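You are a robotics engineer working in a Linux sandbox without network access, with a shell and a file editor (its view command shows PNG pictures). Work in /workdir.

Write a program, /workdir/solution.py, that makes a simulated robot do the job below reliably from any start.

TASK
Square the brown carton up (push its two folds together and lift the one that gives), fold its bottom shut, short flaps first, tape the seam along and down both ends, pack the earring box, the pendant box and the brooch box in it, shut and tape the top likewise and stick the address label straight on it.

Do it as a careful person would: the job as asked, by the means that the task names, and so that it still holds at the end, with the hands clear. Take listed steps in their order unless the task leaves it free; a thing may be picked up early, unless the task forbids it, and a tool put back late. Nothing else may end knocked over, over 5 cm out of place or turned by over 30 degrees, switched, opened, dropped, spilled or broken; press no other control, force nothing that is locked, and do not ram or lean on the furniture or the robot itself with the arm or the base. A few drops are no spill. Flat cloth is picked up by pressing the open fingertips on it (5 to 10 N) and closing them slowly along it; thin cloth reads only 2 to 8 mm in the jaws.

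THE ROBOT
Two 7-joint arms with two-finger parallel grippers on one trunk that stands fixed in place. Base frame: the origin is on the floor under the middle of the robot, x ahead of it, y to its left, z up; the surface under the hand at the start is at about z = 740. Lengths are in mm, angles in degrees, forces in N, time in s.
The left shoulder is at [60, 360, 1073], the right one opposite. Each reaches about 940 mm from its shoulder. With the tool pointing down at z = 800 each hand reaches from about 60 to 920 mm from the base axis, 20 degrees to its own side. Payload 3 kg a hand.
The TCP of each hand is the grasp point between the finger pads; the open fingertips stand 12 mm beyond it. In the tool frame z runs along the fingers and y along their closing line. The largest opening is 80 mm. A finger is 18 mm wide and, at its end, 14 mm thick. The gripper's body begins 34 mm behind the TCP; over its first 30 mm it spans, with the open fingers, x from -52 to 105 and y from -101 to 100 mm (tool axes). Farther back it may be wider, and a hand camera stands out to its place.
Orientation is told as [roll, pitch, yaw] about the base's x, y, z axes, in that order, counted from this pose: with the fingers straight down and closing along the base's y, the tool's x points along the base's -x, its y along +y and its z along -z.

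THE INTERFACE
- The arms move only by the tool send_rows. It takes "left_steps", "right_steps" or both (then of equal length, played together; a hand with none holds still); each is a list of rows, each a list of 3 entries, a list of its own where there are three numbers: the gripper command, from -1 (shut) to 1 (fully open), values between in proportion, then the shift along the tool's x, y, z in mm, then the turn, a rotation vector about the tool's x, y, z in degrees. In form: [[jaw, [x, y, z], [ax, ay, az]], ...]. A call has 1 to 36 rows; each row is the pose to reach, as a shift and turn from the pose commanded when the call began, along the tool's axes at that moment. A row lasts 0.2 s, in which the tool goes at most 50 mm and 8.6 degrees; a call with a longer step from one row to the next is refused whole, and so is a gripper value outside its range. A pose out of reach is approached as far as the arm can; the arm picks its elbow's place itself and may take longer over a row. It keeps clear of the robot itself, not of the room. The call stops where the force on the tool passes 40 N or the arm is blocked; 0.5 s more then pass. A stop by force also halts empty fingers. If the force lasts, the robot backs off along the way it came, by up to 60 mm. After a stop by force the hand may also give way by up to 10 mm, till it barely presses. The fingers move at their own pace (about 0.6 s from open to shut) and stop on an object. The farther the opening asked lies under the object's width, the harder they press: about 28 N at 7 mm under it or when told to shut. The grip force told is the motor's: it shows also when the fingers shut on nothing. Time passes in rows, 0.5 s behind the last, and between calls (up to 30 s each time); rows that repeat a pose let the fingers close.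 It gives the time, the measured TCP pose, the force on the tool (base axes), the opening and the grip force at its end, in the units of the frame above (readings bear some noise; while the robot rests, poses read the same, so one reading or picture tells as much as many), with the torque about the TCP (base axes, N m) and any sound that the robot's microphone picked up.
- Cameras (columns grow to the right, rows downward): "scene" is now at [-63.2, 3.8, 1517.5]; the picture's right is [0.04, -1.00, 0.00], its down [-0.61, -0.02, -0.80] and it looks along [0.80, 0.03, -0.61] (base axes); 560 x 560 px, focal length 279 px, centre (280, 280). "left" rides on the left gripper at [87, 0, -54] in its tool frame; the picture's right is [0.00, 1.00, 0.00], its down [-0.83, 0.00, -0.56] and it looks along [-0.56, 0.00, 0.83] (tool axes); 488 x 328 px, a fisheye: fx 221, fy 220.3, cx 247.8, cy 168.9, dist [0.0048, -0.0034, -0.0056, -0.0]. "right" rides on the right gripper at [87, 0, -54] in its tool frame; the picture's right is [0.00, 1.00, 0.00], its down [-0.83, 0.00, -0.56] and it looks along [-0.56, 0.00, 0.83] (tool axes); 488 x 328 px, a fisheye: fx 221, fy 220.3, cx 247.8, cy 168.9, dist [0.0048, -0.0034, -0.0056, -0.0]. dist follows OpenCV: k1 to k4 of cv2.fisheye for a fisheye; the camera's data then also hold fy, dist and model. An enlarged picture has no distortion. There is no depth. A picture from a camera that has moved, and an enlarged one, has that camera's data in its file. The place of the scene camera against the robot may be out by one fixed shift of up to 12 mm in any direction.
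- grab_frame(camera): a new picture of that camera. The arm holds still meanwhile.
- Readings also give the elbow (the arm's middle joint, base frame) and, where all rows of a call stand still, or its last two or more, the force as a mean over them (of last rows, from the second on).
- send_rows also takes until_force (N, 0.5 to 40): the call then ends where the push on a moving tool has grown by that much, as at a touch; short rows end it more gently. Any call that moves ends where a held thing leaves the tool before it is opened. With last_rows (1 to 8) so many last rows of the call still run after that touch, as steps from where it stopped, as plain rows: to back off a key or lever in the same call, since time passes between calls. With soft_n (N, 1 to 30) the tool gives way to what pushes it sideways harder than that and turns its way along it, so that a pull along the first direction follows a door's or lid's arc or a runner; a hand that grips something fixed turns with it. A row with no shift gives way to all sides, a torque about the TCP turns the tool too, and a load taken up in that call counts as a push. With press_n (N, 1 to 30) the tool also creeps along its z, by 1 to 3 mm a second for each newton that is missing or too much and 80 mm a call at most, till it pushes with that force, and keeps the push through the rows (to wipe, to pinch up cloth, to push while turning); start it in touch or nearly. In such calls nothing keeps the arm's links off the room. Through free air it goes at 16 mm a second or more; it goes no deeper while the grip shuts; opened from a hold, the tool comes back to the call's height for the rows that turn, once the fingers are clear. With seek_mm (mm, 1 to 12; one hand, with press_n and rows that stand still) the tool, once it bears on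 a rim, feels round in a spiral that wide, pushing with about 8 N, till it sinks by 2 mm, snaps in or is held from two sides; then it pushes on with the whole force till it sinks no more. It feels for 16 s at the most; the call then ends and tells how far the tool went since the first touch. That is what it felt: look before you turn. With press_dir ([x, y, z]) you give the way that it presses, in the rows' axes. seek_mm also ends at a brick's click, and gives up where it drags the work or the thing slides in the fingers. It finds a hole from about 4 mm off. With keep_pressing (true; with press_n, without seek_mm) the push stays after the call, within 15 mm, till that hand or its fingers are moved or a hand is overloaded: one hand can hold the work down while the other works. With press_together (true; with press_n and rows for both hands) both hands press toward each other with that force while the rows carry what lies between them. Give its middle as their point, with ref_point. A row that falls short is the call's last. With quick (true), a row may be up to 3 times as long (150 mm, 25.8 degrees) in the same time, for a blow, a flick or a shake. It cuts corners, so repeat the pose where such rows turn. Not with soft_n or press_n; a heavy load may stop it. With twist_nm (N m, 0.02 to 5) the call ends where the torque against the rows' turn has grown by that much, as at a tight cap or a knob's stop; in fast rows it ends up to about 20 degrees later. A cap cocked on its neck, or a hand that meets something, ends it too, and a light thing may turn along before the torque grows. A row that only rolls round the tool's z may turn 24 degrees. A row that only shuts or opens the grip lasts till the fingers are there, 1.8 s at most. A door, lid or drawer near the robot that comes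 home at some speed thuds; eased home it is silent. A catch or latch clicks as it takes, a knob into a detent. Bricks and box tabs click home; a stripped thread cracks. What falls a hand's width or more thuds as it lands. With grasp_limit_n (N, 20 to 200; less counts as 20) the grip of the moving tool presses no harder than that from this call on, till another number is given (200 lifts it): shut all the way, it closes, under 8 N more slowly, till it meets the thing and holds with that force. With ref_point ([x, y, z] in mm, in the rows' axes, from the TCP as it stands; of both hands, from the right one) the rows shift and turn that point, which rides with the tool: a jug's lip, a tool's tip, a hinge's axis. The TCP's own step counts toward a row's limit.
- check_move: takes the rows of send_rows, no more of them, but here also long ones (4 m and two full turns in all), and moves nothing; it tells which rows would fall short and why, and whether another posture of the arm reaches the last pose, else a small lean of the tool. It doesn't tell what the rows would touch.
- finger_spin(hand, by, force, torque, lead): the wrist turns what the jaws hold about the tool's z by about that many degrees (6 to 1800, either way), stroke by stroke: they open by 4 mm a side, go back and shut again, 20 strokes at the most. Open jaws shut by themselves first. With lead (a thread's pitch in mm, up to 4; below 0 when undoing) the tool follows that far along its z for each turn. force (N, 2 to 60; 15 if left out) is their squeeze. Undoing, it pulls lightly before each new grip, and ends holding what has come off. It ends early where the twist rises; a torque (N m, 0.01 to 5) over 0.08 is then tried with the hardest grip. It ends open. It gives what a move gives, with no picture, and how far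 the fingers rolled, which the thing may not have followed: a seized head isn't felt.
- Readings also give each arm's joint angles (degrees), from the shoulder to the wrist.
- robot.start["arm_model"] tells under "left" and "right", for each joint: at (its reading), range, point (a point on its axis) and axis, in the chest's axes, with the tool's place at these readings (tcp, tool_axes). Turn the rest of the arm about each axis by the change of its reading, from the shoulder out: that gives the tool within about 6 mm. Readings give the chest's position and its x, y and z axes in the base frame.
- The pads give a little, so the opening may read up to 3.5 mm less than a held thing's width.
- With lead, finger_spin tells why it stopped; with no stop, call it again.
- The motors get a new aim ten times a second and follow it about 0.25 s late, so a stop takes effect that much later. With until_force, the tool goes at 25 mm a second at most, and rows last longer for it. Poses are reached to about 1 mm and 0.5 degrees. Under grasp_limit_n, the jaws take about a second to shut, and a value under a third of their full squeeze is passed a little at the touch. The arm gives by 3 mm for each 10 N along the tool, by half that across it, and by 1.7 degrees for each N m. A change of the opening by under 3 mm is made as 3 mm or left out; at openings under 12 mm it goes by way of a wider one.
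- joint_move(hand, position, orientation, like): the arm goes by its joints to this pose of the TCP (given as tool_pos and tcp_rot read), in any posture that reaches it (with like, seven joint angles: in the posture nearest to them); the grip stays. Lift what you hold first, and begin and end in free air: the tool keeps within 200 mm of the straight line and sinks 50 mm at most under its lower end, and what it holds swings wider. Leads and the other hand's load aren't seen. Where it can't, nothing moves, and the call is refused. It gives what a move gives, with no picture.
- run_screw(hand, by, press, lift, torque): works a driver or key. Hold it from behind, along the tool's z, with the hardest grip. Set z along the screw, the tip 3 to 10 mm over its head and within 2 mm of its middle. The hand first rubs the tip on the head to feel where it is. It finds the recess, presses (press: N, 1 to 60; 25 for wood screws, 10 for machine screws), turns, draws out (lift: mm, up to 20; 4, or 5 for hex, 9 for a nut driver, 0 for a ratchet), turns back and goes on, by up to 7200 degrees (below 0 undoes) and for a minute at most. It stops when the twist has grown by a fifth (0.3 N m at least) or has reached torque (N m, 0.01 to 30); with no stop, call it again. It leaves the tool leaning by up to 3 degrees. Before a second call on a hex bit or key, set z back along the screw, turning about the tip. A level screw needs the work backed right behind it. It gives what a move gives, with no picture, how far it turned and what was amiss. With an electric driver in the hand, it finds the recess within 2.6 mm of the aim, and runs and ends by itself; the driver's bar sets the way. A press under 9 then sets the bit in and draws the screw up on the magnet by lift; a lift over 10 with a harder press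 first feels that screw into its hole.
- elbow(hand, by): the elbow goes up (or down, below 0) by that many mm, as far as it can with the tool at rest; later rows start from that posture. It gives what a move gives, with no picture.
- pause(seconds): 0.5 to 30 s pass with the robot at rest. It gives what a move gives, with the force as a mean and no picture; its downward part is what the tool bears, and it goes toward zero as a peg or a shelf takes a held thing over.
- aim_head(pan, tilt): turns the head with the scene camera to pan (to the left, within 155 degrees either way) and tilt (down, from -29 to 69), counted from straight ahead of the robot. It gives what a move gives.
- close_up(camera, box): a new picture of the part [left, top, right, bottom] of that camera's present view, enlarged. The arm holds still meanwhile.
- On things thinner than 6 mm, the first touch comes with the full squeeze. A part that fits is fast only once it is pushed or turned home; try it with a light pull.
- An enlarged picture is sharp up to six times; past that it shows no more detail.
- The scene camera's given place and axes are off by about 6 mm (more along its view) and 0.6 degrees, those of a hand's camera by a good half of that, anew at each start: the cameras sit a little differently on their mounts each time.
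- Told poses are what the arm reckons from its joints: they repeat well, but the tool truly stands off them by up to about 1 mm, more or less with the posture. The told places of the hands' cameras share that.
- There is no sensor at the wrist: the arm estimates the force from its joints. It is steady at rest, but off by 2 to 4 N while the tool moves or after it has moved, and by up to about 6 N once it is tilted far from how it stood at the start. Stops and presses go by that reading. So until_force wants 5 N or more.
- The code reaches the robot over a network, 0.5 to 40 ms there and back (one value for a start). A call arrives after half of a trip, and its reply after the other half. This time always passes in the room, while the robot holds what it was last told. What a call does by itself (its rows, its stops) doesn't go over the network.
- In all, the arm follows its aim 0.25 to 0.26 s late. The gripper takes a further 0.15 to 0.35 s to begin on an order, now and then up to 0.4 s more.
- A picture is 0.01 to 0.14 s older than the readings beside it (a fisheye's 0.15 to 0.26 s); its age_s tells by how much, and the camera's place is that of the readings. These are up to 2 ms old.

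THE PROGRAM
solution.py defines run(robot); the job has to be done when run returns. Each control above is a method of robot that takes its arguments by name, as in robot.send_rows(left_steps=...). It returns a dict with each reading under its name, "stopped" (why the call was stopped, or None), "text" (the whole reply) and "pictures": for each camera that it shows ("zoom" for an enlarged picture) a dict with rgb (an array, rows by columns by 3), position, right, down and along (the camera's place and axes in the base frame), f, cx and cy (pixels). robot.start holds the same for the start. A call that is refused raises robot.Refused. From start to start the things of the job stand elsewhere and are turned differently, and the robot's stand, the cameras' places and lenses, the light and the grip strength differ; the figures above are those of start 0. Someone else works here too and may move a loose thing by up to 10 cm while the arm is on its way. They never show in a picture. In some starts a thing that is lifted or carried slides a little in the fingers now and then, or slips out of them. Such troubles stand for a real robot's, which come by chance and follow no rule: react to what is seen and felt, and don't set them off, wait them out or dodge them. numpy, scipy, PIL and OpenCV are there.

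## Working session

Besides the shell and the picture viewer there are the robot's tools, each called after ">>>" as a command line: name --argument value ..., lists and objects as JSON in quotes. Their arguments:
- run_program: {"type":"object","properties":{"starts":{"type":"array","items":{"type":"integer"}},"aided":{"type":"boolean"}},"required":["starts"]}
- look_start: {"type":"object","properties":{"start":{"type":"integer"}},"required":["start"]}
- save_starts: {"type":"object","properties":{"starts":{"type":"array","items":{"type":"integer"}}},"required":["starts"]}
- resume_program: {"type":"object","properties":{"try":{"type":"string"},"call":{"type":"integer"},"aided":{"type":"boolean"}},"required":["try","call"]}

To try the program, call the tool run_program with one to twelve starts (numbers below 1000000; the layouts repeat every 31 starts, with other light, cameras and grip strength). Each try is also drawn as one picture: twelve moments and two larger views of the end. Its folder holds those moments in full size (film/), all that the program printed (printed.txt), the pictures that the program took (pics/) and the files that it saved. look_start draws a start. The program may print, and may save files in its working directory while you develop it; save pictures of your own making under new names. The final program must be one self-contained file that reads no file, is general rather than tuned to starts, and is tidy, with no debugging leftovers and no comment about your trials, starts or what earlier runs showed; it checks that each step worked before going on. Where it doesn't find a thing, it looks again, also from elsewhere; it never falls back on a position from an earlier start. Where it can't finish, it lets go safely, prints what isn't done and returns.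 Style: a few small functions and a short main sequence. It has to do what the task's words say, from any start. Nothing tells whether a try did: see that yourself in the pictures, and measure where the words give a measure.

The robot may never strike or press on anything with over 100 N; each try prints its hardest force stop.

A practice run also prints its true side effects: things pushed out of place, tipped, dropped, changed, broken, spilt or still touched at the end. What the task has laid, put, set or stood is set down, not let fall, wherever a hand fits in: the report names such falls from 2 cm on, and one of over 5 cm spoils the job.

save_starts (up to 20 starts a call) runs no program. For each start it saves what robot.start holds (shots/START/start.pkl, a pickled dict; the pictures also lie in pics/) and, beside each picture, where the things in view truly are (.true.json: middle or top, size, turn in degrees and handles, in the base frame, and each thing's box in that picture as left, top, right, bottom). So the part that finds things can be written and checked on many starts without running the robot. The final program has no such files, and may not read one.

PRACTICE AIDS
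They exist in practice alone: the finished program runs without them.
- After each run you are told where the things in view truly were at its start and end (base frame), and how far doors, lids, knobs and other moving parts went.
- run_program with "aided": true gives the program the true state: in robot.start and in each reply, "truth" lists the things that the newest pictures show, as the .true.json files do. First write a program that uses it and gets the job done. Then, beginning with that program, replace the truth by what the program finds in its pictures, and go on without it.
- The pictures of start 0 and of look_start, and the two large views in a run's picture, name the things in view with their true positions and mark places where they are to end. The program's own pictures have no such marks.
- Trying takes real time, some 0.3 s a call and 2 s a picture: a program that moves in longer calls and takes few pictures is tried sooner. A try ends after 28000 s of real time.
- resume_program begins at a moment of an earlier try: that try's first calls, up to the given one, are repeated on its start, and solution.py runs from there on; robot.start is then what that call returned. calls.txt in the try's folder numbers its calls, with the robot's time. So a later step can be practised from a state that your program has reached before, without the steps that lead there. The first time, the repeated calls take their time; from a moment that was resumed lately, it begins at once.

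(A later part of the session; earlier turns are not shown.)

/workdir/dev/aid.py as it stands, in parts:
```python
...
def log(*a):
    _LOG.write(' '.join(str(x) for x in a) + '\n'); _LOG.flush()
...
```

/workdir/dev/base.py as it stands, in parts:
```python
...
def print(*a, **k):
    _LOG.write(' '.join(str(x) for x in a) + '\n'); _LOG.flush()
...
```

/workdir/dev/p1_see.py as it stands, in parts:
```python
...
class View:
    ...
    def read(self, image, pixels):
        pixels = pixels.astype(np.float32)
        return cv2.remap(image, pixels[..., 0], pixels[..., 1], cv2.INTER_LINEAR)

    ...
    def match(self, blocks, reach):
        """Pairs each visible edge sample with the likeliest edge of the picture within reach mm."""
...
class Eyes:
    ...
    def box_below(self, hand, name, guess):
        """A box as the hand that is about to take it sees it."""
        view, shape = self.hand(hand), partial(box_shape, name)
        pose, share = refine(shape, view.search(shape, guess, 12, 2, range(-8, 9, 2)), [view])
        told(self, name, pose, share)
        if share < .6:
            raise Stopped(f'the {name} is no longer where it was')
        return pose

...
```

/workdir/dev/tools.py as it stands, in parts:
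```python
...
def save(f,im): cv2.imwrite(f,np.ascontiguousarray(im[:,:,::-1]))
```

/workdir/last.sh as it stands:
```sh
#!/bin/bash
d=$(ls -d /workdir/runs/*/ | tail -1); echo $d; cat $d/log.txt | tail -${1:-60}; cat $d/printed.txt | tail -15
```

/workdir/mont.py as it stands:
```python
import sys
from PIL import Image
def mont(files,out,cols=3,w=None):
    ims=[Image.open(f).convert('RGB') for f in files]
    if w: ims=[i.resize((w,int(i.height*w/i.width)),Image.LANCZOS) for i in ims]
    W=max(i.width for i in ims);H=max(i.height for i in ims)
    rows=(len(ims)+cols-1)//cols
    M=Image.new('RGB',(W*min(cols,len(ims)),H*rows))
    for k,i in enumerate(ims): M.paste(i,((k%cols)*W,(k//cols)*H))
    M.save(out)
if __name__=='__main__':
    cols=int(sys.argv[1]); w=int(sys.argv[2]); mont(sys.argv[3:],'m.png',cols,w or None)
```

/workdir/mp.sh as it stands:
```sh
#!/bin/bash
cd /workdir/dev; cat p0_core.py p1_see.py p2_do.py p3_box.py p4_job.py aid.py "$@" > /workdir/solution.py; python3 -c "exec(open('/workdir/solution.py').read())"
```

>>> run_program --starts '[21]' --aided true

```text
start 21: the program crashed; ended at 93 s after 42 calls; force stops 0; side effects: none; picture: runs/056_start21/film.png
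truly, at the start (base frame, mm): brown carton middle [643.0, -160.0, 742.0], turned -92.0 degrees; earring box middle [590.0, 136.0, 755.0], turned 4.0 degrees; brown carton inside top [598.0, -158.0, 818.0], turned -92.0 degrees; pendant box middle [768.0, 72.0, 754.0], turned -57.0 degrees; brooch box middle [768.0, 191.0, 756.0], turned -169.0 degrees; address label middle [873.0, 54.0, 815.0], turned -94.0 degrees; brown carton back bottom flap middle [548.0, -306.0, 751.0], turned to 0.0 degrees (shut 90.0, open 0.0); brown carton back wall middle [637.0, -310.0, 751.0], turned to 178.0 degrees (shut 90.0, open 0.0); brown carton front bottom flap middle [554.0, -156.0, 742.0], turned to 0.0 degrees (shut 90.0, open 0.0); brown carton left bottom flap middle [559.0, -121.0, 748.0], turned to 0.0 degrees (shut 90.0, open 0.0); brown carton left wall middle [644.0, -125.0, 748.0], turned to 2.0 degrees (shut 90.0, open 0.0); brown carton back top flap middle [725.0, -313.0, 751.0], turned to 0.0 degrees (shut 90.0, open 0.0); brown carton front top flap middle [731.0, -164.0, 742.0], turned to 0.0 degrees (shut 90.0, open 0.0); brown carton left top flap middle [729.0, -128.0, 748.0], turned to 0.0 degrees (shut 90.0, open 0.0); label feeder middle [899.0, 52.0, 777.0], turned -94.0 degrees
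truly, at the end (base frame, mm): brown carton middle [643.0, -160.0, 742.0], turned -92.0 degrees; earring box middle [590.0, 136.0, 755.0], turned 4.0 degrees; brown carton inside top [598.0, -158.0, 818.0], turned -92.0 degrees; pendant box middle [708.0, 107.0, 754.0], turned -56.0 degrees; brooch box middle [768.0, 191.0, 756.0], turned -169.0 degrees; address label middle [873.0, 54.0, 815.0], turned -94.0 degrees; label feeder middle [899.0, 52.0, 777.0], turned -94.0 degrees; brown carton left top flap middle [729.0, -128.0, 748.0], turned to 0.0 degrees (shut 90.0, open 0.0); brown carton left wall middle [644.0, -125.0, 748.0], turned to 2.0 degrees (shut 90.0, open 0.0); brown carton left bottom flap middle [559.0, -121.0, 748.0], turned to 0.0 degrees (shut 90.0, open 0.0); brown carton front top flap middle [731.0, -164.0, 742.0], turned to 0.0 degrees (shut 90.0, open 0.0); brown carton front bottom flap middle [554.0, -156.0, 742.0], turned to 0.0 degrees (shut 90.0, open 0.0); brown carton back bottom flap middle [548.0, -306.0, 751.0], turned to 0.0 degrees (shut 90.0, open 0.0); brown carton back wall middle [637.0, -310.0, 751.0], turned to 178.0 degrees (shut 90.0, open 0.0); brown carton back top flap middle [725.0, -313.0, 751.0], turned to 0.0 degrees (shut 90.0, open 0.0); red tape gun middle [818.0, -582.0, 769.0], turned 10.0 degrees
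truly, parts that move: brown carton back bottom flap turns from 90 (shut) to 0 (open) degrees: 0 at the start, 0 to 0 on the way, 0 at the end; brown carton back wall turns from 90 (shut) to 0 (open) degrees: 178 at the start, 178 to 178 on the way, 178 at the end; brown carton front bottom flap turns from 90 (shut) to 0 (open) degrees: 0 at the start, 0 to 0 on the way, 0 at the end; brown carton left bottom flap turns from 90 (shut) to 0 (open) degrees: 0 at the start, 0 to 0 on the way, 0 at the end; brown carton left wall turns from 90 (shut) to 0 (open) degrees: 2 at the start, 2 to 2 on the way, 2 at the end; brown carton back top flap turns from 90 (shut) to 0 (open) degrees: 0 at the start, 0 to 0 on the way, 0 at the end; brown carton front top flap turns from 90 (shut) to 0 (open) degrees: 0 at the start, 0 to 0 on the way, 0 at the end; brown carton left top flap turns from 90 (shut) to 0 (open) degrees: 0 at the start, 0 to 0 on the way, 0 at the end
Traceback (most recent call last):
  File "solution.py", line 1312, in run
    job.do(step)
    ~~~~~~^^^^^^
  File "solution.py", line 1146, in do
    return step(*arguments)
  File "solution.py", line 1209, in bring_near
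    self.make_room()
    ~~~~~~~~~~~~~~^^
  File "solution.py", line 1205, in make_room
    self.arrange_boxes(work_zone(flat, self.y))
    ~~~~~~~~~~~~~~~~~~^^^^^^^^^^^^^^^^^^^^^^^^^
  File "solution.py", line 1196, in arrange_boxes
    take_box(arms, self.eyes, name, boxes[name], grip)
    ~~~~~~~~^^^^^^^^^^^^^^^^^^^^^^^^^^^^^^^^^^^^^^^^^^
  File "solution.py", line 1091, in take_box
    at = eyes.box_below(grip.hand, name, at)
  File "solution.py", line 578, in box_below
    pose, share = refine(shape, view.search(shape, guess, 12, 2, range(-8, 9, 2)), [view])
                                ~~~~~~~~~~~^^^^^^^^^^^^^^^^^^^^^^^^^^^^^^^^^^^^^^
  File "solution.py", line 389, in search
    blocks = shape(*tried)
TypeError: box_shape() takes 2 positional arguments but 4 were given
```

```bash
cd /workdir; ./last.sh | head -40; sed -i 's/view, shape = self.hand(hand), partial(box_shape, name)/view, shape = self.hand(hand), lambda *at: box_shape(name, at)/' dev/p1_see.py; ./mp.sh
```

```text
/workdir/runs/056_start21/
== #0 look_round
   see #2 s lying [ 717 -197  -94    0] 0.34 err [ 73.9 -36.7  -1.8]
   see #2 s lying [ 629 -167  -92    2] 0.86 err [-14.5  -6.8  -0.3]
   see #20 s calibrated [ 643 -160  -92] 0.86 err [-0.1 -0.2 -0.5]
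[12.2, 5.9, -3.8, 0.1, -0.2, -0.1] [1.9, -2.9, -3.9, 0.1, -0.1, 0.4] [-2.4, 4.6, 5.0, -0.1, 0.1, 0.3]
   see #22 s address label [873  54  -4] 0.79 err [-0.4 -0.4 -0.4]
   see #25 r red tape gun [ 811 -582   10] 24.28 err [-7.4  0.1  0.1]
   see #28 r red tape gun [ 813 -584   11] 24.36 err [-5.3 -2.   1.5]
   edge 310 y -180
   see #30 s lying [ 643 -160  -92    2] 0.88 err [-0.2 -0.1 -0.5]
== #30 bring_near
   see #31 s earring box [591 136  94] 0.81 err [ 0.6 -0.3 -0.1]
   see #31 s pendant box [769  71  33] 0.94 err [ 0.6 -1.1 -0.2]
   see #31 s brooch box [769 191  10] 0.89 err [ 0.9 -0.5 -0.7]
   plan pendant box pull ('left', 0, 42, 0, 0) [708.  105.9  32.8]
#34 pull_box on lid lF[-2  0  3] rF[0 0 2] Lw=2 [([643, -160, 742], -92, 0), ([590, 136, 755], 4, 0), ([768, 72, 754], -57, 0), ([768, 191, 756], -169, 0)]   
   see #38 s lying [ 643 -160  -92    2] 0.88 err [-0.2 -0.1 -0.5]
   see #39 s earring box [591 136   4] 0.83 err [ 0.6 -0.3  0. ]
   see #39 s pendant box [709 106  34] 0.91 err [ 0.6 -0.8 -0.2]
   see #39 s brooch box [769 190  10] 0.96 err [ 0.9 -0.5 -0.7]
   plan pendant box carry ('left', 0, 0, 0, 6.0) [590. 268.   0.]
    ~~~~~~~~~~~~~~^^
  File "solution.py", line 1205, in make_room
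    self.arrange_boxes(work_zone(flat, self.y))
    ~~~~~~~~~~~~~~~~~~^^^^^^^^^^^^^^^^^^^^^^^^^
  File "solution.py", line 1196, in arrange_boxes
    take_box(arms, self.eyes, name, boxes[name], grip)
    ~~~~~~~~^^^^^^^^^^^^^^^^^^^^^^^^^^^^^^^^^^^^^^^^^^
  File "solution.py", line 1091, in take_box
    at = eyes.box_below(grip.hand, name, at)
  File "solution.py", line 578, in box_below
    pose, share = refine(shape, view.search(shape, guess, 12, 2, range(-8, 9, 2)), [view])
                                ~~~~~~~~~~~^^^^^^^^^^^^^^^^^^^^^^^^^^^^^^^^^^^^^^
  File "solution.py", line 389, in search
    blocks = shape(*tried)
TypeError: box_shape() takes 2 positional arguments but 4 were given
```

>>> run_program --starts '[21]' --aided true

```text
start 21: the program ran to its end; ended at 961 s after 353 calls; force stops 0; side effects: none; picture: runs/057_start21/film.png
truly, at the start (base frame, mm): brown carton middle [643.0, -160.0, 742.0], turned -92.0 degrees; earring box middle [590.0, 136.0, 755.0], turned 4.0 degrees; brown carton inside top [598.0, -158.0, 818.0], turned -92.0 degrees; pendant box middle [768.0, 72.0, 754.0], turned -57.0 degrees; brooch box middle [768.0, 191.0, 756.0], turned -169.0 degrees; address label middle [873.0, 54.0, 815.0], turned -94.0 degrees; brown carton back bottom flap middle [548.0, -306.0, 751.0], turned to 0.0 degrees (shut 90.0, open 0.0); brown carton back wall middle [637.0, -310.0, 751.0], turned to 178.0 degrees (shut 90.0, open 0.0); brown carton front bottom flap middle [554.0, -156.0, 742.0], turned to 0.0 degrees (shut 90.0, open 0.0); brown carton left bottom flap middle [559.0, -121.0, 748.0], turned to 0.0 degrees (shut 90.0, open 0.0); brown carton left wall middle [644.0, -125.0, 748.0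], turned to 2.0 degrees (shut 90.0, open 0.0); brown carton back top flap middle [725.0, -313.0, 751.0], turned to 0.0 degrees (shut 90.0, open 0.0); brown carton front top flap middle [731.0, -164.0, 742.0], turned to 0.0 degrees (shut 90.0, open 0.0); brown carton left top flap middle [729.0, -128.0, 748.0], turned to 0.0 degrees (shut 90.0, open 0.0); label feeder middle [899.0, 52.0, 777.0], turned -94.0 degrees
truly, at the end (base frame, mm): brown carton middle [639.0, -258.0, 792.0], turned 180.0 degrees; brooch box middle [639.0, -156.0, 787.0], turned -91.0 degrees; address label middle [641.0, -147.0, 845.0], turned -91.0 degrees; brown carton front top flap middle [640.0, -220.0, 843.0], turned to 90.3 degrees (shut 90.0, open 0.0); brown carton right top flap middle [564.0, -179.0, 839.0], turned to 90.2 degrees (shut 90.0, open 0.0); brown carton right wall middle [526.0, -180.0, 792.0], turned to 88.3 degrees (shut 90.0, open 0.0); brown carton left top flap middle [711.0, -183.0, 839.0], turned to 90.0 degrees (shut 90.0, open 0.0); brown carton back top flap middle [636.0, -142.0, 843.0], turned to 90.2 degrees (shut 90.0, open 0.0); red tape gun middle [818.0, -581.0, 769.0], turned 12.0 degrees; brown carton left wall middle [750.0, -182.0, 792.0], turned to 88.3 degrees (shut 90.0, open 0.0)
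truly, parts that move: brown carton back bottom flap turns from 90 (shut) to 0 (open) degrees: 0 at the start, 0 to 90.4 on the way, 90 at the end; brown carton back wall turns from 90 (shut) to 0 (open) degrees: 178 at the start, 45 to 178 on the way, 91.7 at the end; brown carton front bottom flap turns from 90 (shut) to 0 (open) degrees: 0 at the start, -0.7 to 90.3 on the way, 90 at the end; brown carton left bottom flap turns from 90 (shut) to 0 (open) degrees: 0 at the start, 0 to 163.9 on the way, 89.7 at the end; brown carton left wall turns from 90 (shut) to 0 (open) degrees: 2 at the start, 2 to 135 on the way, 88.3 at the end; brown carton back top flap turns from 90 (shut) to 0 (open) degrees: 0 at the start, -99.2 to 90.3 on the way, 90.2 at the end; brown carton front top flap turns from 90 (shut) to 0 (open) degrees: 0 at the start, -93.8 to 90.4 on the way, 90.3 at the end; brown carton left top flap turns from 90 (shut) to 0 (open) degrees: 0 at the start, 0 to 162.6 on the way, 90 at the end
```

```bash
cd /workdir; cut -c1-190 runs/057_start21/log.txt | tail -n +20; cat runs/057_start21/printed.txt
```

```text
   see #39 s brooch box [770 190  10] 0.94 err [ 1.8 -0.5 -0.9]
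   plan pendant box carry ('left', 0, 0, 0, 6.0) [590. 268.   0.]
   see #42 l pendant box [709 106  33] 0.91 err [-0.4  0.3 -0.8]
   see #53 s lying [ 643 -160  -93    2] 0.87 err [-0.   0.  -0.6]
   see #54 s earring box [591 136   4] 0.80 err [ 1.3 -0.1 -0. ]
   see #54 s pendant box [592 267   0] 0.88 err [ 1.5  0.4 -0.1]
   see #54 s brooch box [770 190  10] 0.91 err [ 1.8 -0.6 -0.8]
   see #60 s lying [ 622 -179  -90    2] 0.91 err [ 0.2  0.3 -0.4]
== #60 open_up
   see #61 s earring box [591 136   4] 0.83 err [ 1.3 -0.1  0. ]
   see #61 s pendant box [591 267   0] 0.90 err [ 1.5  0.4 -0. ]
   see #61 s brooch box [770 190  10] 0.89 err [ 1.8 -0.6 -0.8]
#64 raise_fold pushed lF[-3 26  5] rF[  1 -26   2] Lw=2 [([624, -179, 742], -91, 0)]   
#66 raise_fold raised lF[0 5 7] rF[ 1 -5  4] Lw=78 [([624, -179, 747], -91, 3)]   
#68 raise_fold let go lF[ 1  0 -2] rF[ 0 -1  1] Lw=25 [([623, -181, 742], -91, 0)]   
   see #70 s lying [ 624 -181  -91   25] 0.79 err [0.8 0.1 0.2]
== #70 square_up
#75 break_creases press 4.0 lF[0 9 1] rF[ 1 -5  9] Lw=83 [([625, -177, 742], -91, 0)]   
#76 break_creases press 8.0 lF[0 8 0] rF[-1 -6 19] Lw=83 [([625, -177, 742], -91, 0)]   
#77 break_creases press 9.8 lF[0 8 0] rF[-2 -6 21] Lw=83 [([625, -177, 742], -91, 0)]   
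#78 break_creases anchored 10.9 lF[0 8 0] rF[-2 -6 23] Lw=83 [([625, -177, 742], -91, 0)]   
#80 break_creases left off lF[ 0  0 -1] rF[-2 -5 23] Lw=83 [([625, -177, 742], -91, 0)]   
#81 break_creases 95 lF[ 0  0 -1] rF[-5 -2 23] Lw=91 [([625, -177, 742], -91, 0)]   
#82 break_creases 105 lF[ 0  0 -1] rF[-1  2 22] Lw=102 [([625, -177, 742], -91, 0)]   
#83 break_creases 115 lF[ 0  0 -1] rF[ 1  5 17] Lw=112 [([625, -177, 742], -91, 0)]   
#85 break_creases 125 lF[ 0  1 -1] rF[2 1 4] Lw=126 [([624, -186, 742], -91, 0)]   
#86 break_creases 135 lF[ 0  1 -1] rF[ 1 -2  5] Lw=135 [([624, -183, 742], -91, 0)]   
#86 break_creases over lF[ 0  1 -1] rF[ 1 -2  5] Lw=135 [([624, -183, 742], -91, 0)]   
#87 break_creases back lF[ 0  1 -1] rF[1 0 1] Lw=75 [([624, -180, 742], -91, 0)]   
#88 break_creases rest lF[ 1  1 -1] rF[0 0 0] Lw=75 [([624, -180, 742], -91, 0)]   
   see #90 s lying [ 624 -180  -91   75] 0.73 err [-0.3  0.4 -0.1]
== #90 stand
   see #91 s earring box [591 136   4] 0.80 err [ 1.3 -0.1 -0.1]
   see #91 s pendant box [591 267   0] 0.87 err [ 1.5  0.4 -0.1]
   see #91 s brooch box [770 190  10] 0.91 err [ 1.7 -0.6 -0.8]
#94 stand_up squeezed lF[-1 16  3] rF[  0 -17   1] Lw=90 [([625, -181, 742], -91, 0)]   
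#95 roll_over rolled lF[ 1 14 -3] rF[  0 -15   2] Lw=90 [([565, -179, 901], -91, 90)]   
#98 roll_over set down lF[ 0  0 -3] rF[0 1 1] Lw=89 [([564, -178, 866], -91, 90)]   
   see #100 s standing [ 643 -181  -92   -3   -2    0    0] 0.78 err [ 2.2 -1.6 -0.5]
== #100 shut_short_flaps
#104 fold_short_flaps over lF[-2 -3  0] rF[-1  2  3] Lb=163 Lw=87 Rb=167 [([563, -177, 866], -90, 90)]   
#106 fold_short_flaps rest lF[-1  0 -2] rF[0 0 0] Lb=86 Lw=87 Rb=88 [([563, -178, 866], -90, 90)]   
   see #108 s standing [ 641 -181  -92   -1   87   -1   90] 0.61 err [ 1.5 -3.2 -2. ]
== #108 turn_seam_ahead
#112 swivel turned lF[-2  0 -1] rF[-1  0  1] Lb=86 Lw=87 Rb=88 [([633, -104, 866], -180, 90)]   
   see #117 s standing [ 628 -182   -1   -1   86    0   87] 0.66 err [-5.  -1.5 -0.8]
== #117 shut_long_flaps
#120 fold_long_flaps shut lF[1 3 5] rF[ 0 -3  9] Bb=90 Fb=89 Ft=1 Lb=90 Lw=87 Rb=90 [([636, -104, 866], 179, 90)]   
#122 fold_long_flaps rest lF[ 0  1 -2] rF[0 1 1] Bb=44 Fb=43 Ft=1 Lb=89 Lw=87 Rb=89 [([635, -104, 866], 179, 90)]   
   see #124 s standing [ 630 -182   -1   46   89   41   89] 0.71 err [-3.7 -0.9 -0.2]
== #124 tape
   see #127 r red tape gun [ 811 -582   10] 25.00 err [-7.  -0.5 -0.4]
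   see #130 r red tape gun [ 813 -583   12] 24.01 err [-5.2 -1.4  1.6]
   see #136 s standing [ 630 -182   -1   45   89   41   89] 0.74 err [-4.1 -0.8 -0.2]
#138 hold_long_flaps held lF[-2 -1 14] rF[ 1  1 -3] Bb=90 Fb=90 Lb=90 Rb=90 [([636, -104, 866], 179, 90)]   
#140 tape_seam far end lF[-4  1 14] rF[ 6 -1 -2] Bb=90 Fb=90 Lb=90 Lw=87 Rb=90 [([635, -104, 867], 179, 90)]   
#142 tape_seam on top lF[-2  0 13] rF[ 2  0 13] Bb=90 Fb=90 Lb=90 Rb=90 [([636, -104, 866], 179, 90)] 3  
#146 tape_seam along lF[-1  1 -2] rF[0 0 4] Bb=90 Fb=90 Lb=90 Lw=87 Rb=90 [([634, -104, 867], 179, 90)] 9  
#150 tape_seam near end lF[-2  0 22] rF[-7  0 -3] Bb=90 Fb=90 Lb=90 Lw=87 Rb=90 [([636, -104, 866], 179, 90)] 11  
#151 tape_seam cut lF[-2  0 22] rF[-9 -1  2] Bb=90 Fb=90 Lb=90 Lw=87 Rb=90 [([637, -104, 866], 179, 90)] 11 snap 
   see #160 s standing [ 632 -181   -1   95   90   87   99] 0.60 err [-2.2 -0.3  0. ]
== #160 turn_upright
   see #161 s earring box [591 136   4] 0.80 err [ 1.3 -0.1 -0.1]
   see #161 s pendant box [592 267   0] 0.86 err [ 1.5  0.3 -0.1]
   see #161 s brooch box [770 190  10] 0.94 err [ 1.8 -0.5 -0.9]
#164 flip squeezed lF[-2 14  1] rF[ -2 -12   3] Bb=90 Fb=90 Lb=90 Lw=87 Rb=90 [([639, -105, 866], 179, 90)] 11 snap 
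#165 roll_over rolled lF[ 0 12 -2] rF[ -1 -12   0] Bb=90 Fb=90 Lb=90 Lw=87 Rb=90 [([672, -105, 927], -63, 90)] 11 snap 
#168 roll_over set down lF[ 0  0 -2] rF[1 1 2] Bb=90 Fb=90 Lb=90 Lw=87 Rb=90 [([670, -104, 854], -91, 93)] 11 snap 
#171 flip squeezed lF[-2 14  1] rF[ -1 -14   3] Bb=90 Fb=90 Lb=90 Lw=87 Rb=90 [([672, -104, 854], -91, 92)] 11 snap 
#172 roll_over rolled lF[-3 14 -2] rF[  2 -12   3] Bb=90 Fb=90 Lb=90 Lw=87 Rb=90 [([634, -105, 891], -2, 90)] 11 snap 
#175 roll_over set down lF[ 0 -1 -2] rF[0 0 2] Bb=90 Fb=90 Lb=90 Lw=87 Rb=90 [([633, -104, 792], -2, 90)] 11 snap 
   see #177 s standing [ 635 -182   -2    1   -1    1   -3] 0.63 err [ 4.7 -0.9 -0.2]
== #177 open_wide
#180 spread_long_flaps spread lF[-2 -1  4] rF[-1  0  6] Bb=90 Bt=-99 Fb=90 Ft=-93 Lb=89 Lw=87 Rb=89 [([633, -116, 792], -2, 90)] 11 snap 
#182 spread_long_flaps rest lF[-1  2 -1] rF[ 0 -1  2] Bb=90 Bt=-44 Fb=90 Ft=-46 Lw=87 Rb=89 [([633, -116, 792], -2, 90)] 11 snap 
   see #184 s standing [ 634 -193   -3  -42   -1  -46    0] 0.73 err [ 3.6 -0.5 -0.6]
== #184 turn_for_packing
   see #185 s earring box [591 136   4] 0.76 err [ 1.3 -0.1 -0.2]
   see #185 s pendant box [591 267   0] 0.88 err [1.5 0.4 0. ]
   see #185 s brooch box [770 190  10] 0.94 err [ 1.8 -0.6 -0.8]
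#189 swivel turned lF[-4 -2  0] rF[0 0 2] Bb=90 Bt=-44 Fb=90 Ft=-46 Lb=89 Lw=87 Rb=89 [([667, -95, 792], -92, 90)] 11 snap 
   see #194 s standing [591 -94 -92 -44   1 -48   2] 0.66 err [ 0.6 -2.5 -0. ]
== #194 pack earring box
   see #195 s earring box [591 136  94] 0.74 err [ 1.3 -0.  -0.1]
   see #195 s pendant box [591 267   0] 0.87 err [ 1.4  0.4 -0.1]
   see #195 s brooch box [770 190  10] 0.91 err [ 1.7 -0.5 -0.9]
   see #198 l earring box [591 136  94] 0.84 err [ 1.2  0.2 -0.4]
   see #204 s standing [591 -94 -92 -45   1 -48   2] 0.70 err [ 0.6 -2.3 -0.2]
#206 lower_in down lF[-2  0 -1] rF[1 0 2] Bb=90 Bt=-60 Fb=90 Ft=-46 Lb=89 Lw=87 Rb=89 [([678, -105, 793], -96, 90), ([638, -95, 760], 179, 0), ([590, 267, 754], -90, 0), ([768, 191, 756], -1
#208 lower_in out lF[-1 -2 -2] rF[0 0 1] Bb=89 Bt=-49 Fb=90 Ft=-46 Lb=89 Lw=87 [([678, -104, 792], -96, 90), ([638, -95, 759], 179, 0), ([590, 267, 754], -90, 0), ([768, 191, 756], -169, 0)]
   see #210 s standing [602 -99 -95 -49   1 -45   4] 0.66 err [ 0.8 -2.9  0.9]
== #210 pack pendant box
   see #211 s pendant box [591 267   0] 0.87 err [ 1.4  0.4 -0. ]
   see #211 s brooch box [770 190  10] 0.91 err [ 1.8 -0.5 -1. ]
   see #215 l pendant box [589 268   0] 0.95 err [-0.7  0.8 -0.1]
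   see #221 s standing [602 -99 -96 -50   0 -48   6] 0.66 err [ 0.6 -2.5  0.5]
#223 do TROUBLE a move was stopped: stopped in row 25 (left hand): the force on the tool changed by as much as was asked; the commanded pose now lies on the row's line, as far along as the t
   see #235 s standing [600 -98 -95 -50   1 -48   6] 0.66 err [-0.1 -1.7  0.2]
== #235 pack pendant box
   see #236 s pendant box [593 268   0] 0.87 err [ 1.1  0.2 -0.2]
   see #236 s brooch box [770 190  10] 0.91 err [ 1.8 -0.5 -0.9]
   see #240 l pendant box [591 269   0] 0.96 err [-1.2  1.  -0.4]
   see #246 s standing [601 -98 -94 -49   1 -45   1] 0.66 err [-0.  -2.1  0.8]
#248 lower_in down lF[-2  0  0] rF[0 0 1] Bb=89 Bt=-49 Fb=90 Ft=-46 Lb=89 Lw=87 Rb=89 [([677, -103, 792], -95, 90), ([640, -94, 759], 179, 0), ([568, -96, 759], 86, 0), ([768, 191, 756], -16
#250 lower_in out lF[-2 -1  0] rF[0 0 1] Bb=89 Bt=-49 Fb=90 Ft=-46 Lb=89 Lw=87 [([676, -103, 793], -95, 90), ([640, -94, 759], 179, 0), ([568, -96, 758], 86, 0), ([768, 191, 756], -169, 0)] 
   see #252 s standing [600 -98 -94 -49   1 -46   1] 0.63 err [ 0.7 -2.   0.7]
== #252 pack brooch box
   see #253 s brooch box [770 190  10] 0.91 err [ 1.8 -0.5 -0.9]
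   see #256 l brooch box [767 191  11] 0.98 err [-0.5  0.5 -0.4]
   see #262 s standing [600 -98 -94 -49   1 -46   3] 0.66 err [ 0.7 -2.   0.8]
#264 lower_in down lF[-2  1  0] rF[-1  2  1] Bb=89 Bt=-49 Fb=90 Lb=89 Lw=87 Rb=89 [([676, -103, 793], -95, 90), ([640, -94, 759], 179, 0), ([568, -96, 758], 86, 0), ([575, -96, 790], -4, 1)]
#266 lower_in out lF[-2  2 -1] rF[-1  1  0] Bb=89 Bt=-49 Fb=90 Ft=-46 Lb=89 Lw=87 [([676, -103, 793], -95, 90), ([640, -94, 759], 179, 0), ([568, -96, 758], 86, 0), ([574, -96, 788], -4, 0)]
   see #268 s standing [600 -98 -94 -49   0 -47   4] 0.67 err [ 0.6 -1.9  0.6]
== #268 shut_short_flaps
#272 fold_short_flaps over lF[-1 -4  0] rF[-1  5  6] Bb=90 Fb=90 Ft=-46 Lb=89 Lt=162 Lw=87 Rb=89 Rt=169 [([678, -98, 792], -94, 90)] 11 snap 
#274 fold_short_flaps rest lF[ 0 -2  0] rF[-1  1  2] Bt=-49 Fb=90 Ft=-46 Lb=89 Lt=85 Lw=87 Rb=89 Rt=90 [([678, -99, 792], -94, 90)] 11 snap 
   see #276 s standing [600 -96 -93 -48  93 -39  81] 0.67 err [-1.1 -2.7  1.2]
== #276 turn_seam_ahead
#280 swivel turned lF[-3  2  2] rF[1 0 1] Bb=90 Bt=-48 Fb=90 Lb=89 Lt=85 Lw=87 Rb=89 Rt=90 [([634, -258, 792], 180, 90)] 11 snap 
   see #285 s standing [ 631 -181   -1  -43   85  -48   97] 0.74 err [-3.  -0.1 -0.8]
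== #285 shut_long_flaps
#288 fold_long_flaps shut lF[-1 12 11] rF[ 2 -3 11] Bb=90 Bt=90 Fb=90 Ft=90 Lb=89 Lt=90 Lw=88 Rt=90 [([635, -254, 792], 179, 90)] 11 snap 
#290 fold_long_flaps rest lF[ 0  0 -1] rF[0 0 3] Bb=90 Bt=40 Fb=90 Ft=44 Lb=89 Lt=88 Lw=88 Rt=90 [([635, -254, 792], 179, 90)] 11 snap 
   see #292 s standing [ 633 -177   -1   43   87   41   90] 0.78 err [-3.3  0.3 -0. ]
== #292 tape
   see #295 r red tape gun [ 810 -581   11] 24.51 err [-7.6 -0.4 -0.2]
   see #298 r red tape gun [ 813 -583   12] 24.63 err [-5.2 -2.1  1.3]
   see #304 s standing [ 633 -177   -1   43   87   41   85] 0.79 err [-3.4  0.2  0. ]
#306 hold_long_flaps held lF[-2  0 14] rF[-1  0 -3] Bb=90 Bt=90 Fb=90 Ft=90 Lb=89 Lt=90 Rt=90 [([635, -255, 792], 179, 90)] 11 snap 
#308 tape_seam far end lF[-3  0 14] rF[ 7  1 -2] Bb=90 Bt=90 Fb=90 Ft=90 Lt=90 Lw=88 Rt=90 [([635, -255, 792], 179, 90)] 1  
#310 tape_seam on top lF[-3  0 14] rF[ 1  1 13] Bb=90 Bt=90 Fb=90 Ft=90 Lb=89 Lt=90 Rt=90 [([635, -255, 792], 179, 90)] 4 snap 
#314 tape_seam along lF[ 0  0 -1] rF[0 0 4] Bb=90 Bt=90 Fb=90 Ft=90 Lb=89 Lt=90 Rt=90 [([635, -255, 792], 179, 90)] 10 snap 
#318 tape_seam near end lF[-3  1 24] rF[-6  1 -2] Bb=90 Bt=90 Fb=90 Ft=90 Lb=89 Lt=90 Lw=88 Rt=90 [([637, -256, 792], 179, 90)] 13 snap 
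#319 tape_seam cut lF[-3  1 24] rF[-7  0 -1] Bb=90 Bt=90 Fb=90 Ft=90 Lb=89 Lt=90 Lw=88 Rt=90 [([637, -256, 792], 179, 90)] 14 snap 
   see #328 s standing [ 634 -179   -1   86   91   92  100] 0.58 err [-3.8  0.5  0.5]
== #328 stick_label
   see #329 s address label [873  53  -4] 0.80 err [ 0.2 -0.6 -0.4]
#333 take_label shut lF[ 6 -2  5] rF[0 0 1] Bb=90 Bt=90 Fb=90 Ft=90 Lb=89 Lt=90 Lw=88 [([636, -256, 792], 179, 90), ([880, 53, 827], -94, 0)] 14 snap 
#334 take_label peeled lF[-1 -1 -3] rF[0 0 1] Bb=90 Bt=90 Fb=90 Ft=90 Lb=89 Lt=90 Lw=88 Rt=90 [([636, -256, 792], 179, 90), ([826, 57, 879], -94, 52)] 14 snap 
#338 lay_label laid lF[ 0 -1  5] rF[-7  0 20] Bb=90 Bt=90 Fb=90 Ft=90 Lb=89 Lt=90 Lw=88 Rt=90 [([636, -256, 792], 179, 90), ([640, -146, 858], -91, 1)] 14 snap 
#341 lay_label up lF[-1 -1 -3] rF[ 0 -1  2] Bb=90 Bt=90 Fb=90 Ft=90 Lb=89 Lt=90 Lw=88 Rt=90 [([636, -256, 792], 180, 90), ([637, -145, 846], -91, 2)] 14 snap 
   see #343 s standing [ 634 -179    0   87   92   92   77] 0.56 err [-2.4  0.3 -0.3]
   see #353 s standing [ 636 -181    0   86   93   92   77] 0.58 err [-2.5  0.  -0.4]
```

```bash
cd /workdir; python3 -c "
from PIL import Image
i=Image.open('runs/057_start21/film.png'); print(i.size); i.thumbnail((1200,1200)); i.save('m.png')"
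```

```text
(1280, 1000)
```

View /workdir/m.png

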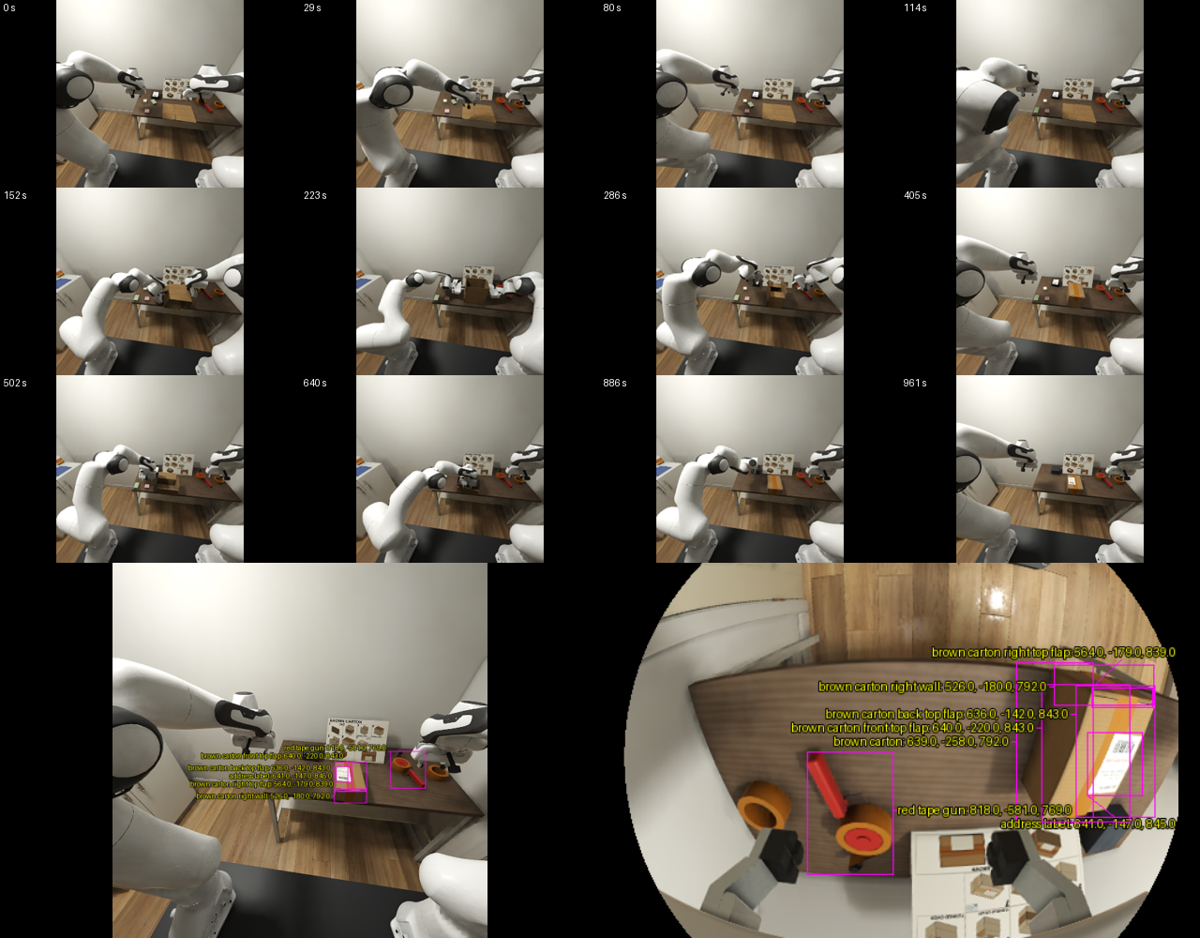

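```bash
cd /workdir; for d in runs/055*; do stat -c '%y %n' $d/pics/00[25]_*.png $d/film.png; done | cut -c12-19,36-; head -5 runs/057_start21/calls.txt | cut -c1-200; python3 - <<'E'
import re,os,glob
L=open('runs/057_start21/calls.txt').read().split('\n')
print(len(L)); print(L[100][:300])
P=sorted(glob.glob('runs/057_start21/pics/*.png')); t0=os.path.getmtime(P[0])
print([(os.path.basename(p)[:5],int(os.path.getmtime(p)-t0)) for p in P])
E
```

```text
00:00:00 runs/055_start14/pics/002_scene.png
00:00:00 runs/055_start14/pics/005_zoom.png
00:00:00 runs/055_start14/film.png
00:00:00 runs/055_start6/pics/002_scene.png
00:00:00 runs/055_start6/pics/005_zoom.png
00:00:00 runs/055_start6/film.png
00:00:00 runs/055_start9/pics/002_scene.png
00:00:00 runs/055_start9/pics/005_zoom.png
00:00:00 runs/055_start9/film.png
1 2.4 s send_rows
2 2.4 s close_up
3 8.3 s send_rows
4 9.3 s pause
5 9.4 s grab_frame
354
101 236.5 s send_rows
[('000_l', 0), ('000_r', 0), ('000_s', 0), ('002_z', 0), ('006_r', 0), ('010_r', 0), ('014_r', 0), ('019_l', 0), ('023_l', 0), ('025_z', 0), ('026_z', 0), ('028_z', 0), ('031_r', 0), ('035_r', 0), ('037_z', 0), ('038_z', 0), ('048_z', 0), ('049_z', 0), ('053_l', 0), ('067_z', 0), ('068_z', 0), ('076_z', 0), ('077_z', 0), ('089_z', 0), ('112_z', 0), ('113_z', 0), ('124_z', 0), ('134_z', 0), ('144_z', 0), ('152_z', 0), ('156_r', 0), ('159_r', 0), ('165_z', 0), ('193_z', 0), ('194_z', 0), ('212_z', 0), ('220_z', 0), ('221_z', 0), ('231_z', 0), ('232_z', 0), ('236_l', 0), ('242_z', 0), ('249_z', 0), ('250_z', 0), ('254_l', 0), ('260_z', 0), ('264_z', 0), ('276_z', 0), ('277_z', 0), ('281_l', 0), ('287_z', 0), ('294_z', 0), ('295_z', 0), ('298_l', 0), ('304_z', 0), ('311_z', 0), ('320_z', 0), ('329_z', 0), ('337_z', 0), ('340_r', 0), ('343_r', 0), ('349_z',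 0), ('375_z', 0), ('376_z', 0), ('391_z', 0), ('402_z', 0)]
```

```bash
cd /workdir; grep -n -i "down\|FAILED\|stop" runs/038*/log.txt | cut -c1-220 | head; ls runs/057_start21/film; python3 mont.py 2 600 runs/057_start21/pics/{193,375,402}_zoom.png runs/057_start21/pics/264_zoom.png
```

```text
16:#32 run FAILED a move was stopped: stopped in row 5 (left hand): the arm was blocked (forearm on something outside); the commanded pose is now the measured one lF[-1  2 -2] rF[1 0 2] Bb=90 Bt=-56 Fb=90 Lb=89 Lw=88 Rb=
00_0s.png
01_29s.png
02_80s.png
03_114s.png
04_152s.png
05_223s.png
06_286s.png
07_405s.png
08_502s.png
09_640s.png
10_886s.png
11_961s.png
```

View /workdir/m.png

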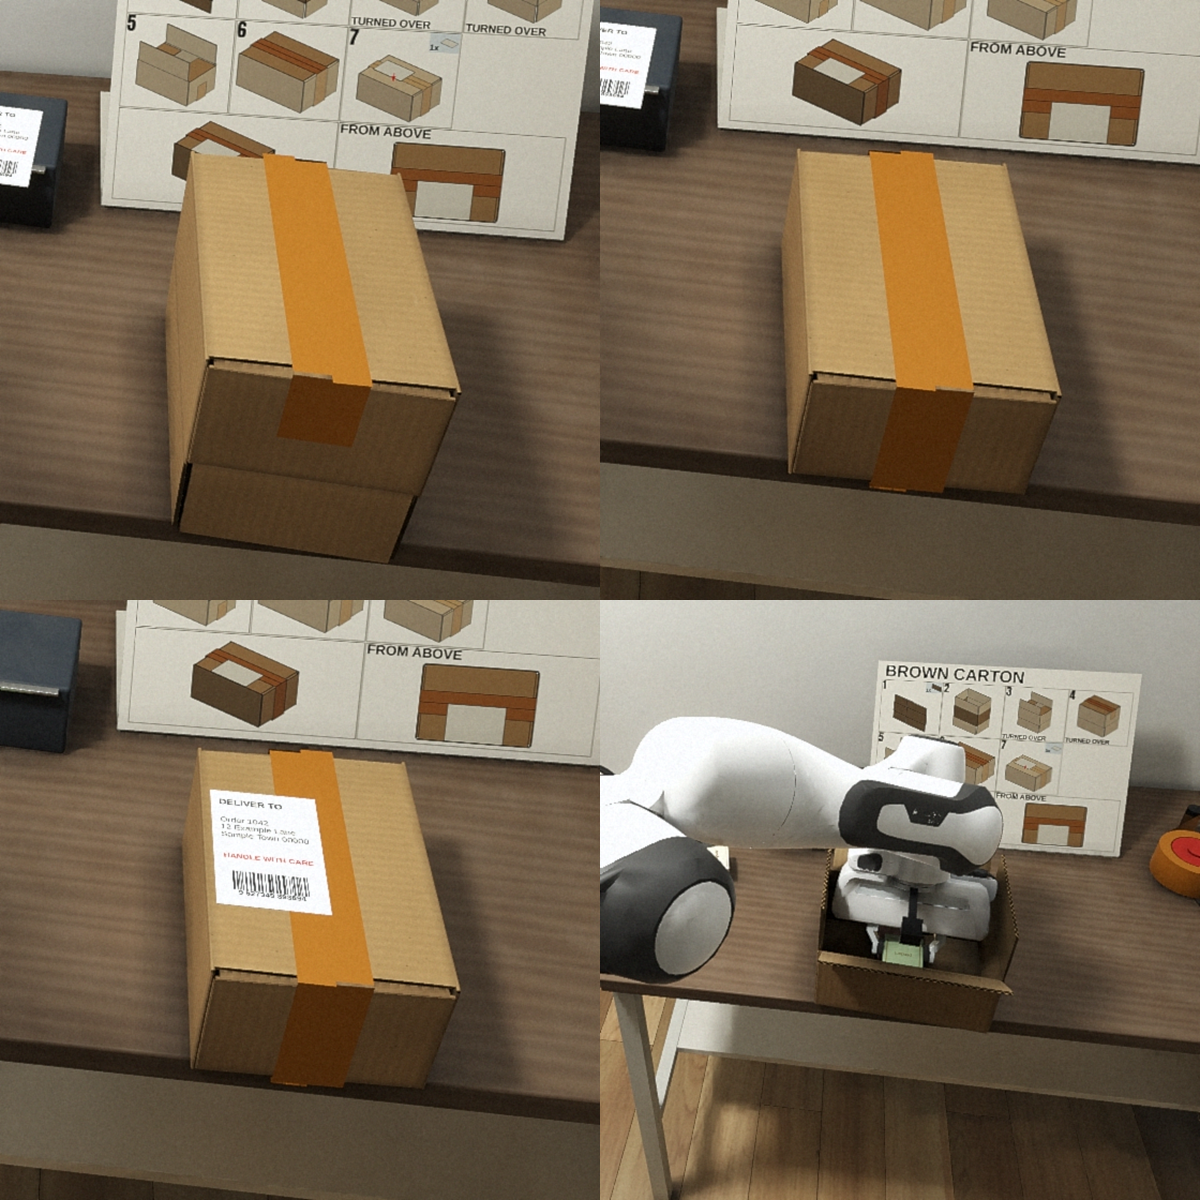

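```bash
cd /workdir; cut -c1-330 runs/038*/log.txt | tail -6; cat > prof.py <<'E'
import sys,re,glob
d=sys.argv[1]
C=[l.split() for l in open(d+'/calls.txt') if l.strip()]
kinds=('check_move','close_up','grab_frame')
T=[0]+[float(c[1]) for c in C]
S=[(int(m[1]),m[2]) for l in open(d+'/log.txt') for m in [re.match(r'== #(\d+) (.*)',l)] if m]+[(len(C),'')]
print(' '.join('%s:%.0f'%(a[1][:14],T[b[0]]-T[a[0]]) for a,b in zip(S,S[1:])))
import collections; k=collections.Counter()
for c,t0,t1 in zip(C,T,T[1:]): k[c[3]]+=t1-t0
print(k)
E
python3 prof.py runs/057_start21; sed -n 26,62p runs/057_start21/calls.txt | tr '\n' ';'
```

```text
#28 lower_in over lF[-1  0 -2] rF[0 0 2] Bb=89 Bt=-56 Fb=90 Ft=-52 Lb=89 Lw=88 [([516, -96, 792], 89, 90), ([630, -98, 893], -1, 1), ([768, 72, 754], -57, 0), ([768, 191, 756], -169, 0), ([873, 54, 815], -94, 0)]   
#29 lower_in in lF[-2  0 -1] rF[0 0 2] Bb=89 Bt=-56 Fb=90 Ft=-52 Lb=89 Lw=88 [([516, -96, 792], 89, 90), ([631, -98, 843], -1, 1), ([768, 72, 754], -57, 0), ([768, 191, 756], -169, 0), ([873, 54, 815], -94, 0)]   
#30 lower_in in lF[-2  0  0] rF[0 0 2] Bb=89 Bt=-56 Fb=90 Lb=89 Lw=88 Rb=89 [([516, -96, 792], 89, 90), ([636, -98, 799], -1, 1), ([768, 72, 754], -57, 0), ([768, 191, 756], -169, 0), ([873, 54, 815], -94, 0)]   
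#31 lower_in in lF[-1  0 -2] rF[ 0 -1  1] Bb=89 Bt=-56 Fb=90 Lb=89 Lw=88 Rb=89 [([516, -96, 792], 89, 90), ([640, -98, 779], -1, 1), ([768, 72, 754], -57, 0), ([768, 191, 756], -169, 0), ([873, 54, 815], -94, 0)]   
#32 run FAILED a move was stopped: stopped in row 5 (left hand): the arm was blocked (forearm on something outside); the commanded pose is now the measured one lF[-1  2 -2] rF[1 0 2] Bb=90 Bt=-56 Fb=90 Lb=89 Lw=88 Rb=89 Rt=2 [([516, -95, 792], 88, 90)]   
   q [13, 55, 33, 91, -85, 39, -83] [15, -11, -30, 134, -7, 55, -10] [625.7, -104.2, 787.2] [519.1, -490.4, 1040.1]
look_round:52 bring_near:83 open_up:30 square_up:40 stand:28 shut_short_fla:23 turn_seam_ahea:26 shut_long_flap:18 tape:104 turn_upright:42 open_wide:20 turn_for_packi:30 pack earring b:43 pack pendant b:64 pack pendant b:45 pack brooch bo:40 shut_short_fla:23 turn_seam_ahea:32 shut_long_flap:20 tape:102 stick_label:95
Counter({'send_rows': 912.3999999999997, 'close_up': 20.499999999999993, 'pause': 16.300000000000047, 'joint_move': 11.300000000000011, 'grab_frame': 0.8000000000000966})
26 47.7 s send_rows;27 48.7 s pause;28 48.7 s grab_frame;29 51.5 s send_rows;30 51.5 s close_up;31 52.5 s close_up;32 64.3 s send_rows;33 66.8 s send_rows;34 68.5 s send_rows;35 72.0 s send_rows;36 80.5 s send_rows;37 82.2 s send_rows;38 82.2 s close_up;39 83.2 s close_up;40 91.1 s send_rows;41 92.1 s pause;42 92.2 s grab_frame;43 93.4 s send_rows;44 95.3 s send_rows;45 97.2 s send_rows;46 98.2 s send_rows;47 102.1 s send_rows;48 103.6 s send_rows;49 105.3 s send_rows;50 106.7 s send_rows;51 114.4 s send_rows;52 117.1 s joint_move;53 117.1 s close_up;54 118.1 s close_up;55 124.0 s send_rows;56 125.6 s send_rows;57 127.1 s send_rows;58 128.4 s send_rows;59 134.1 s send_rows;60 134.1 s close_up;61 135.1 s close_up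;62 141.2 s send_rows;
```

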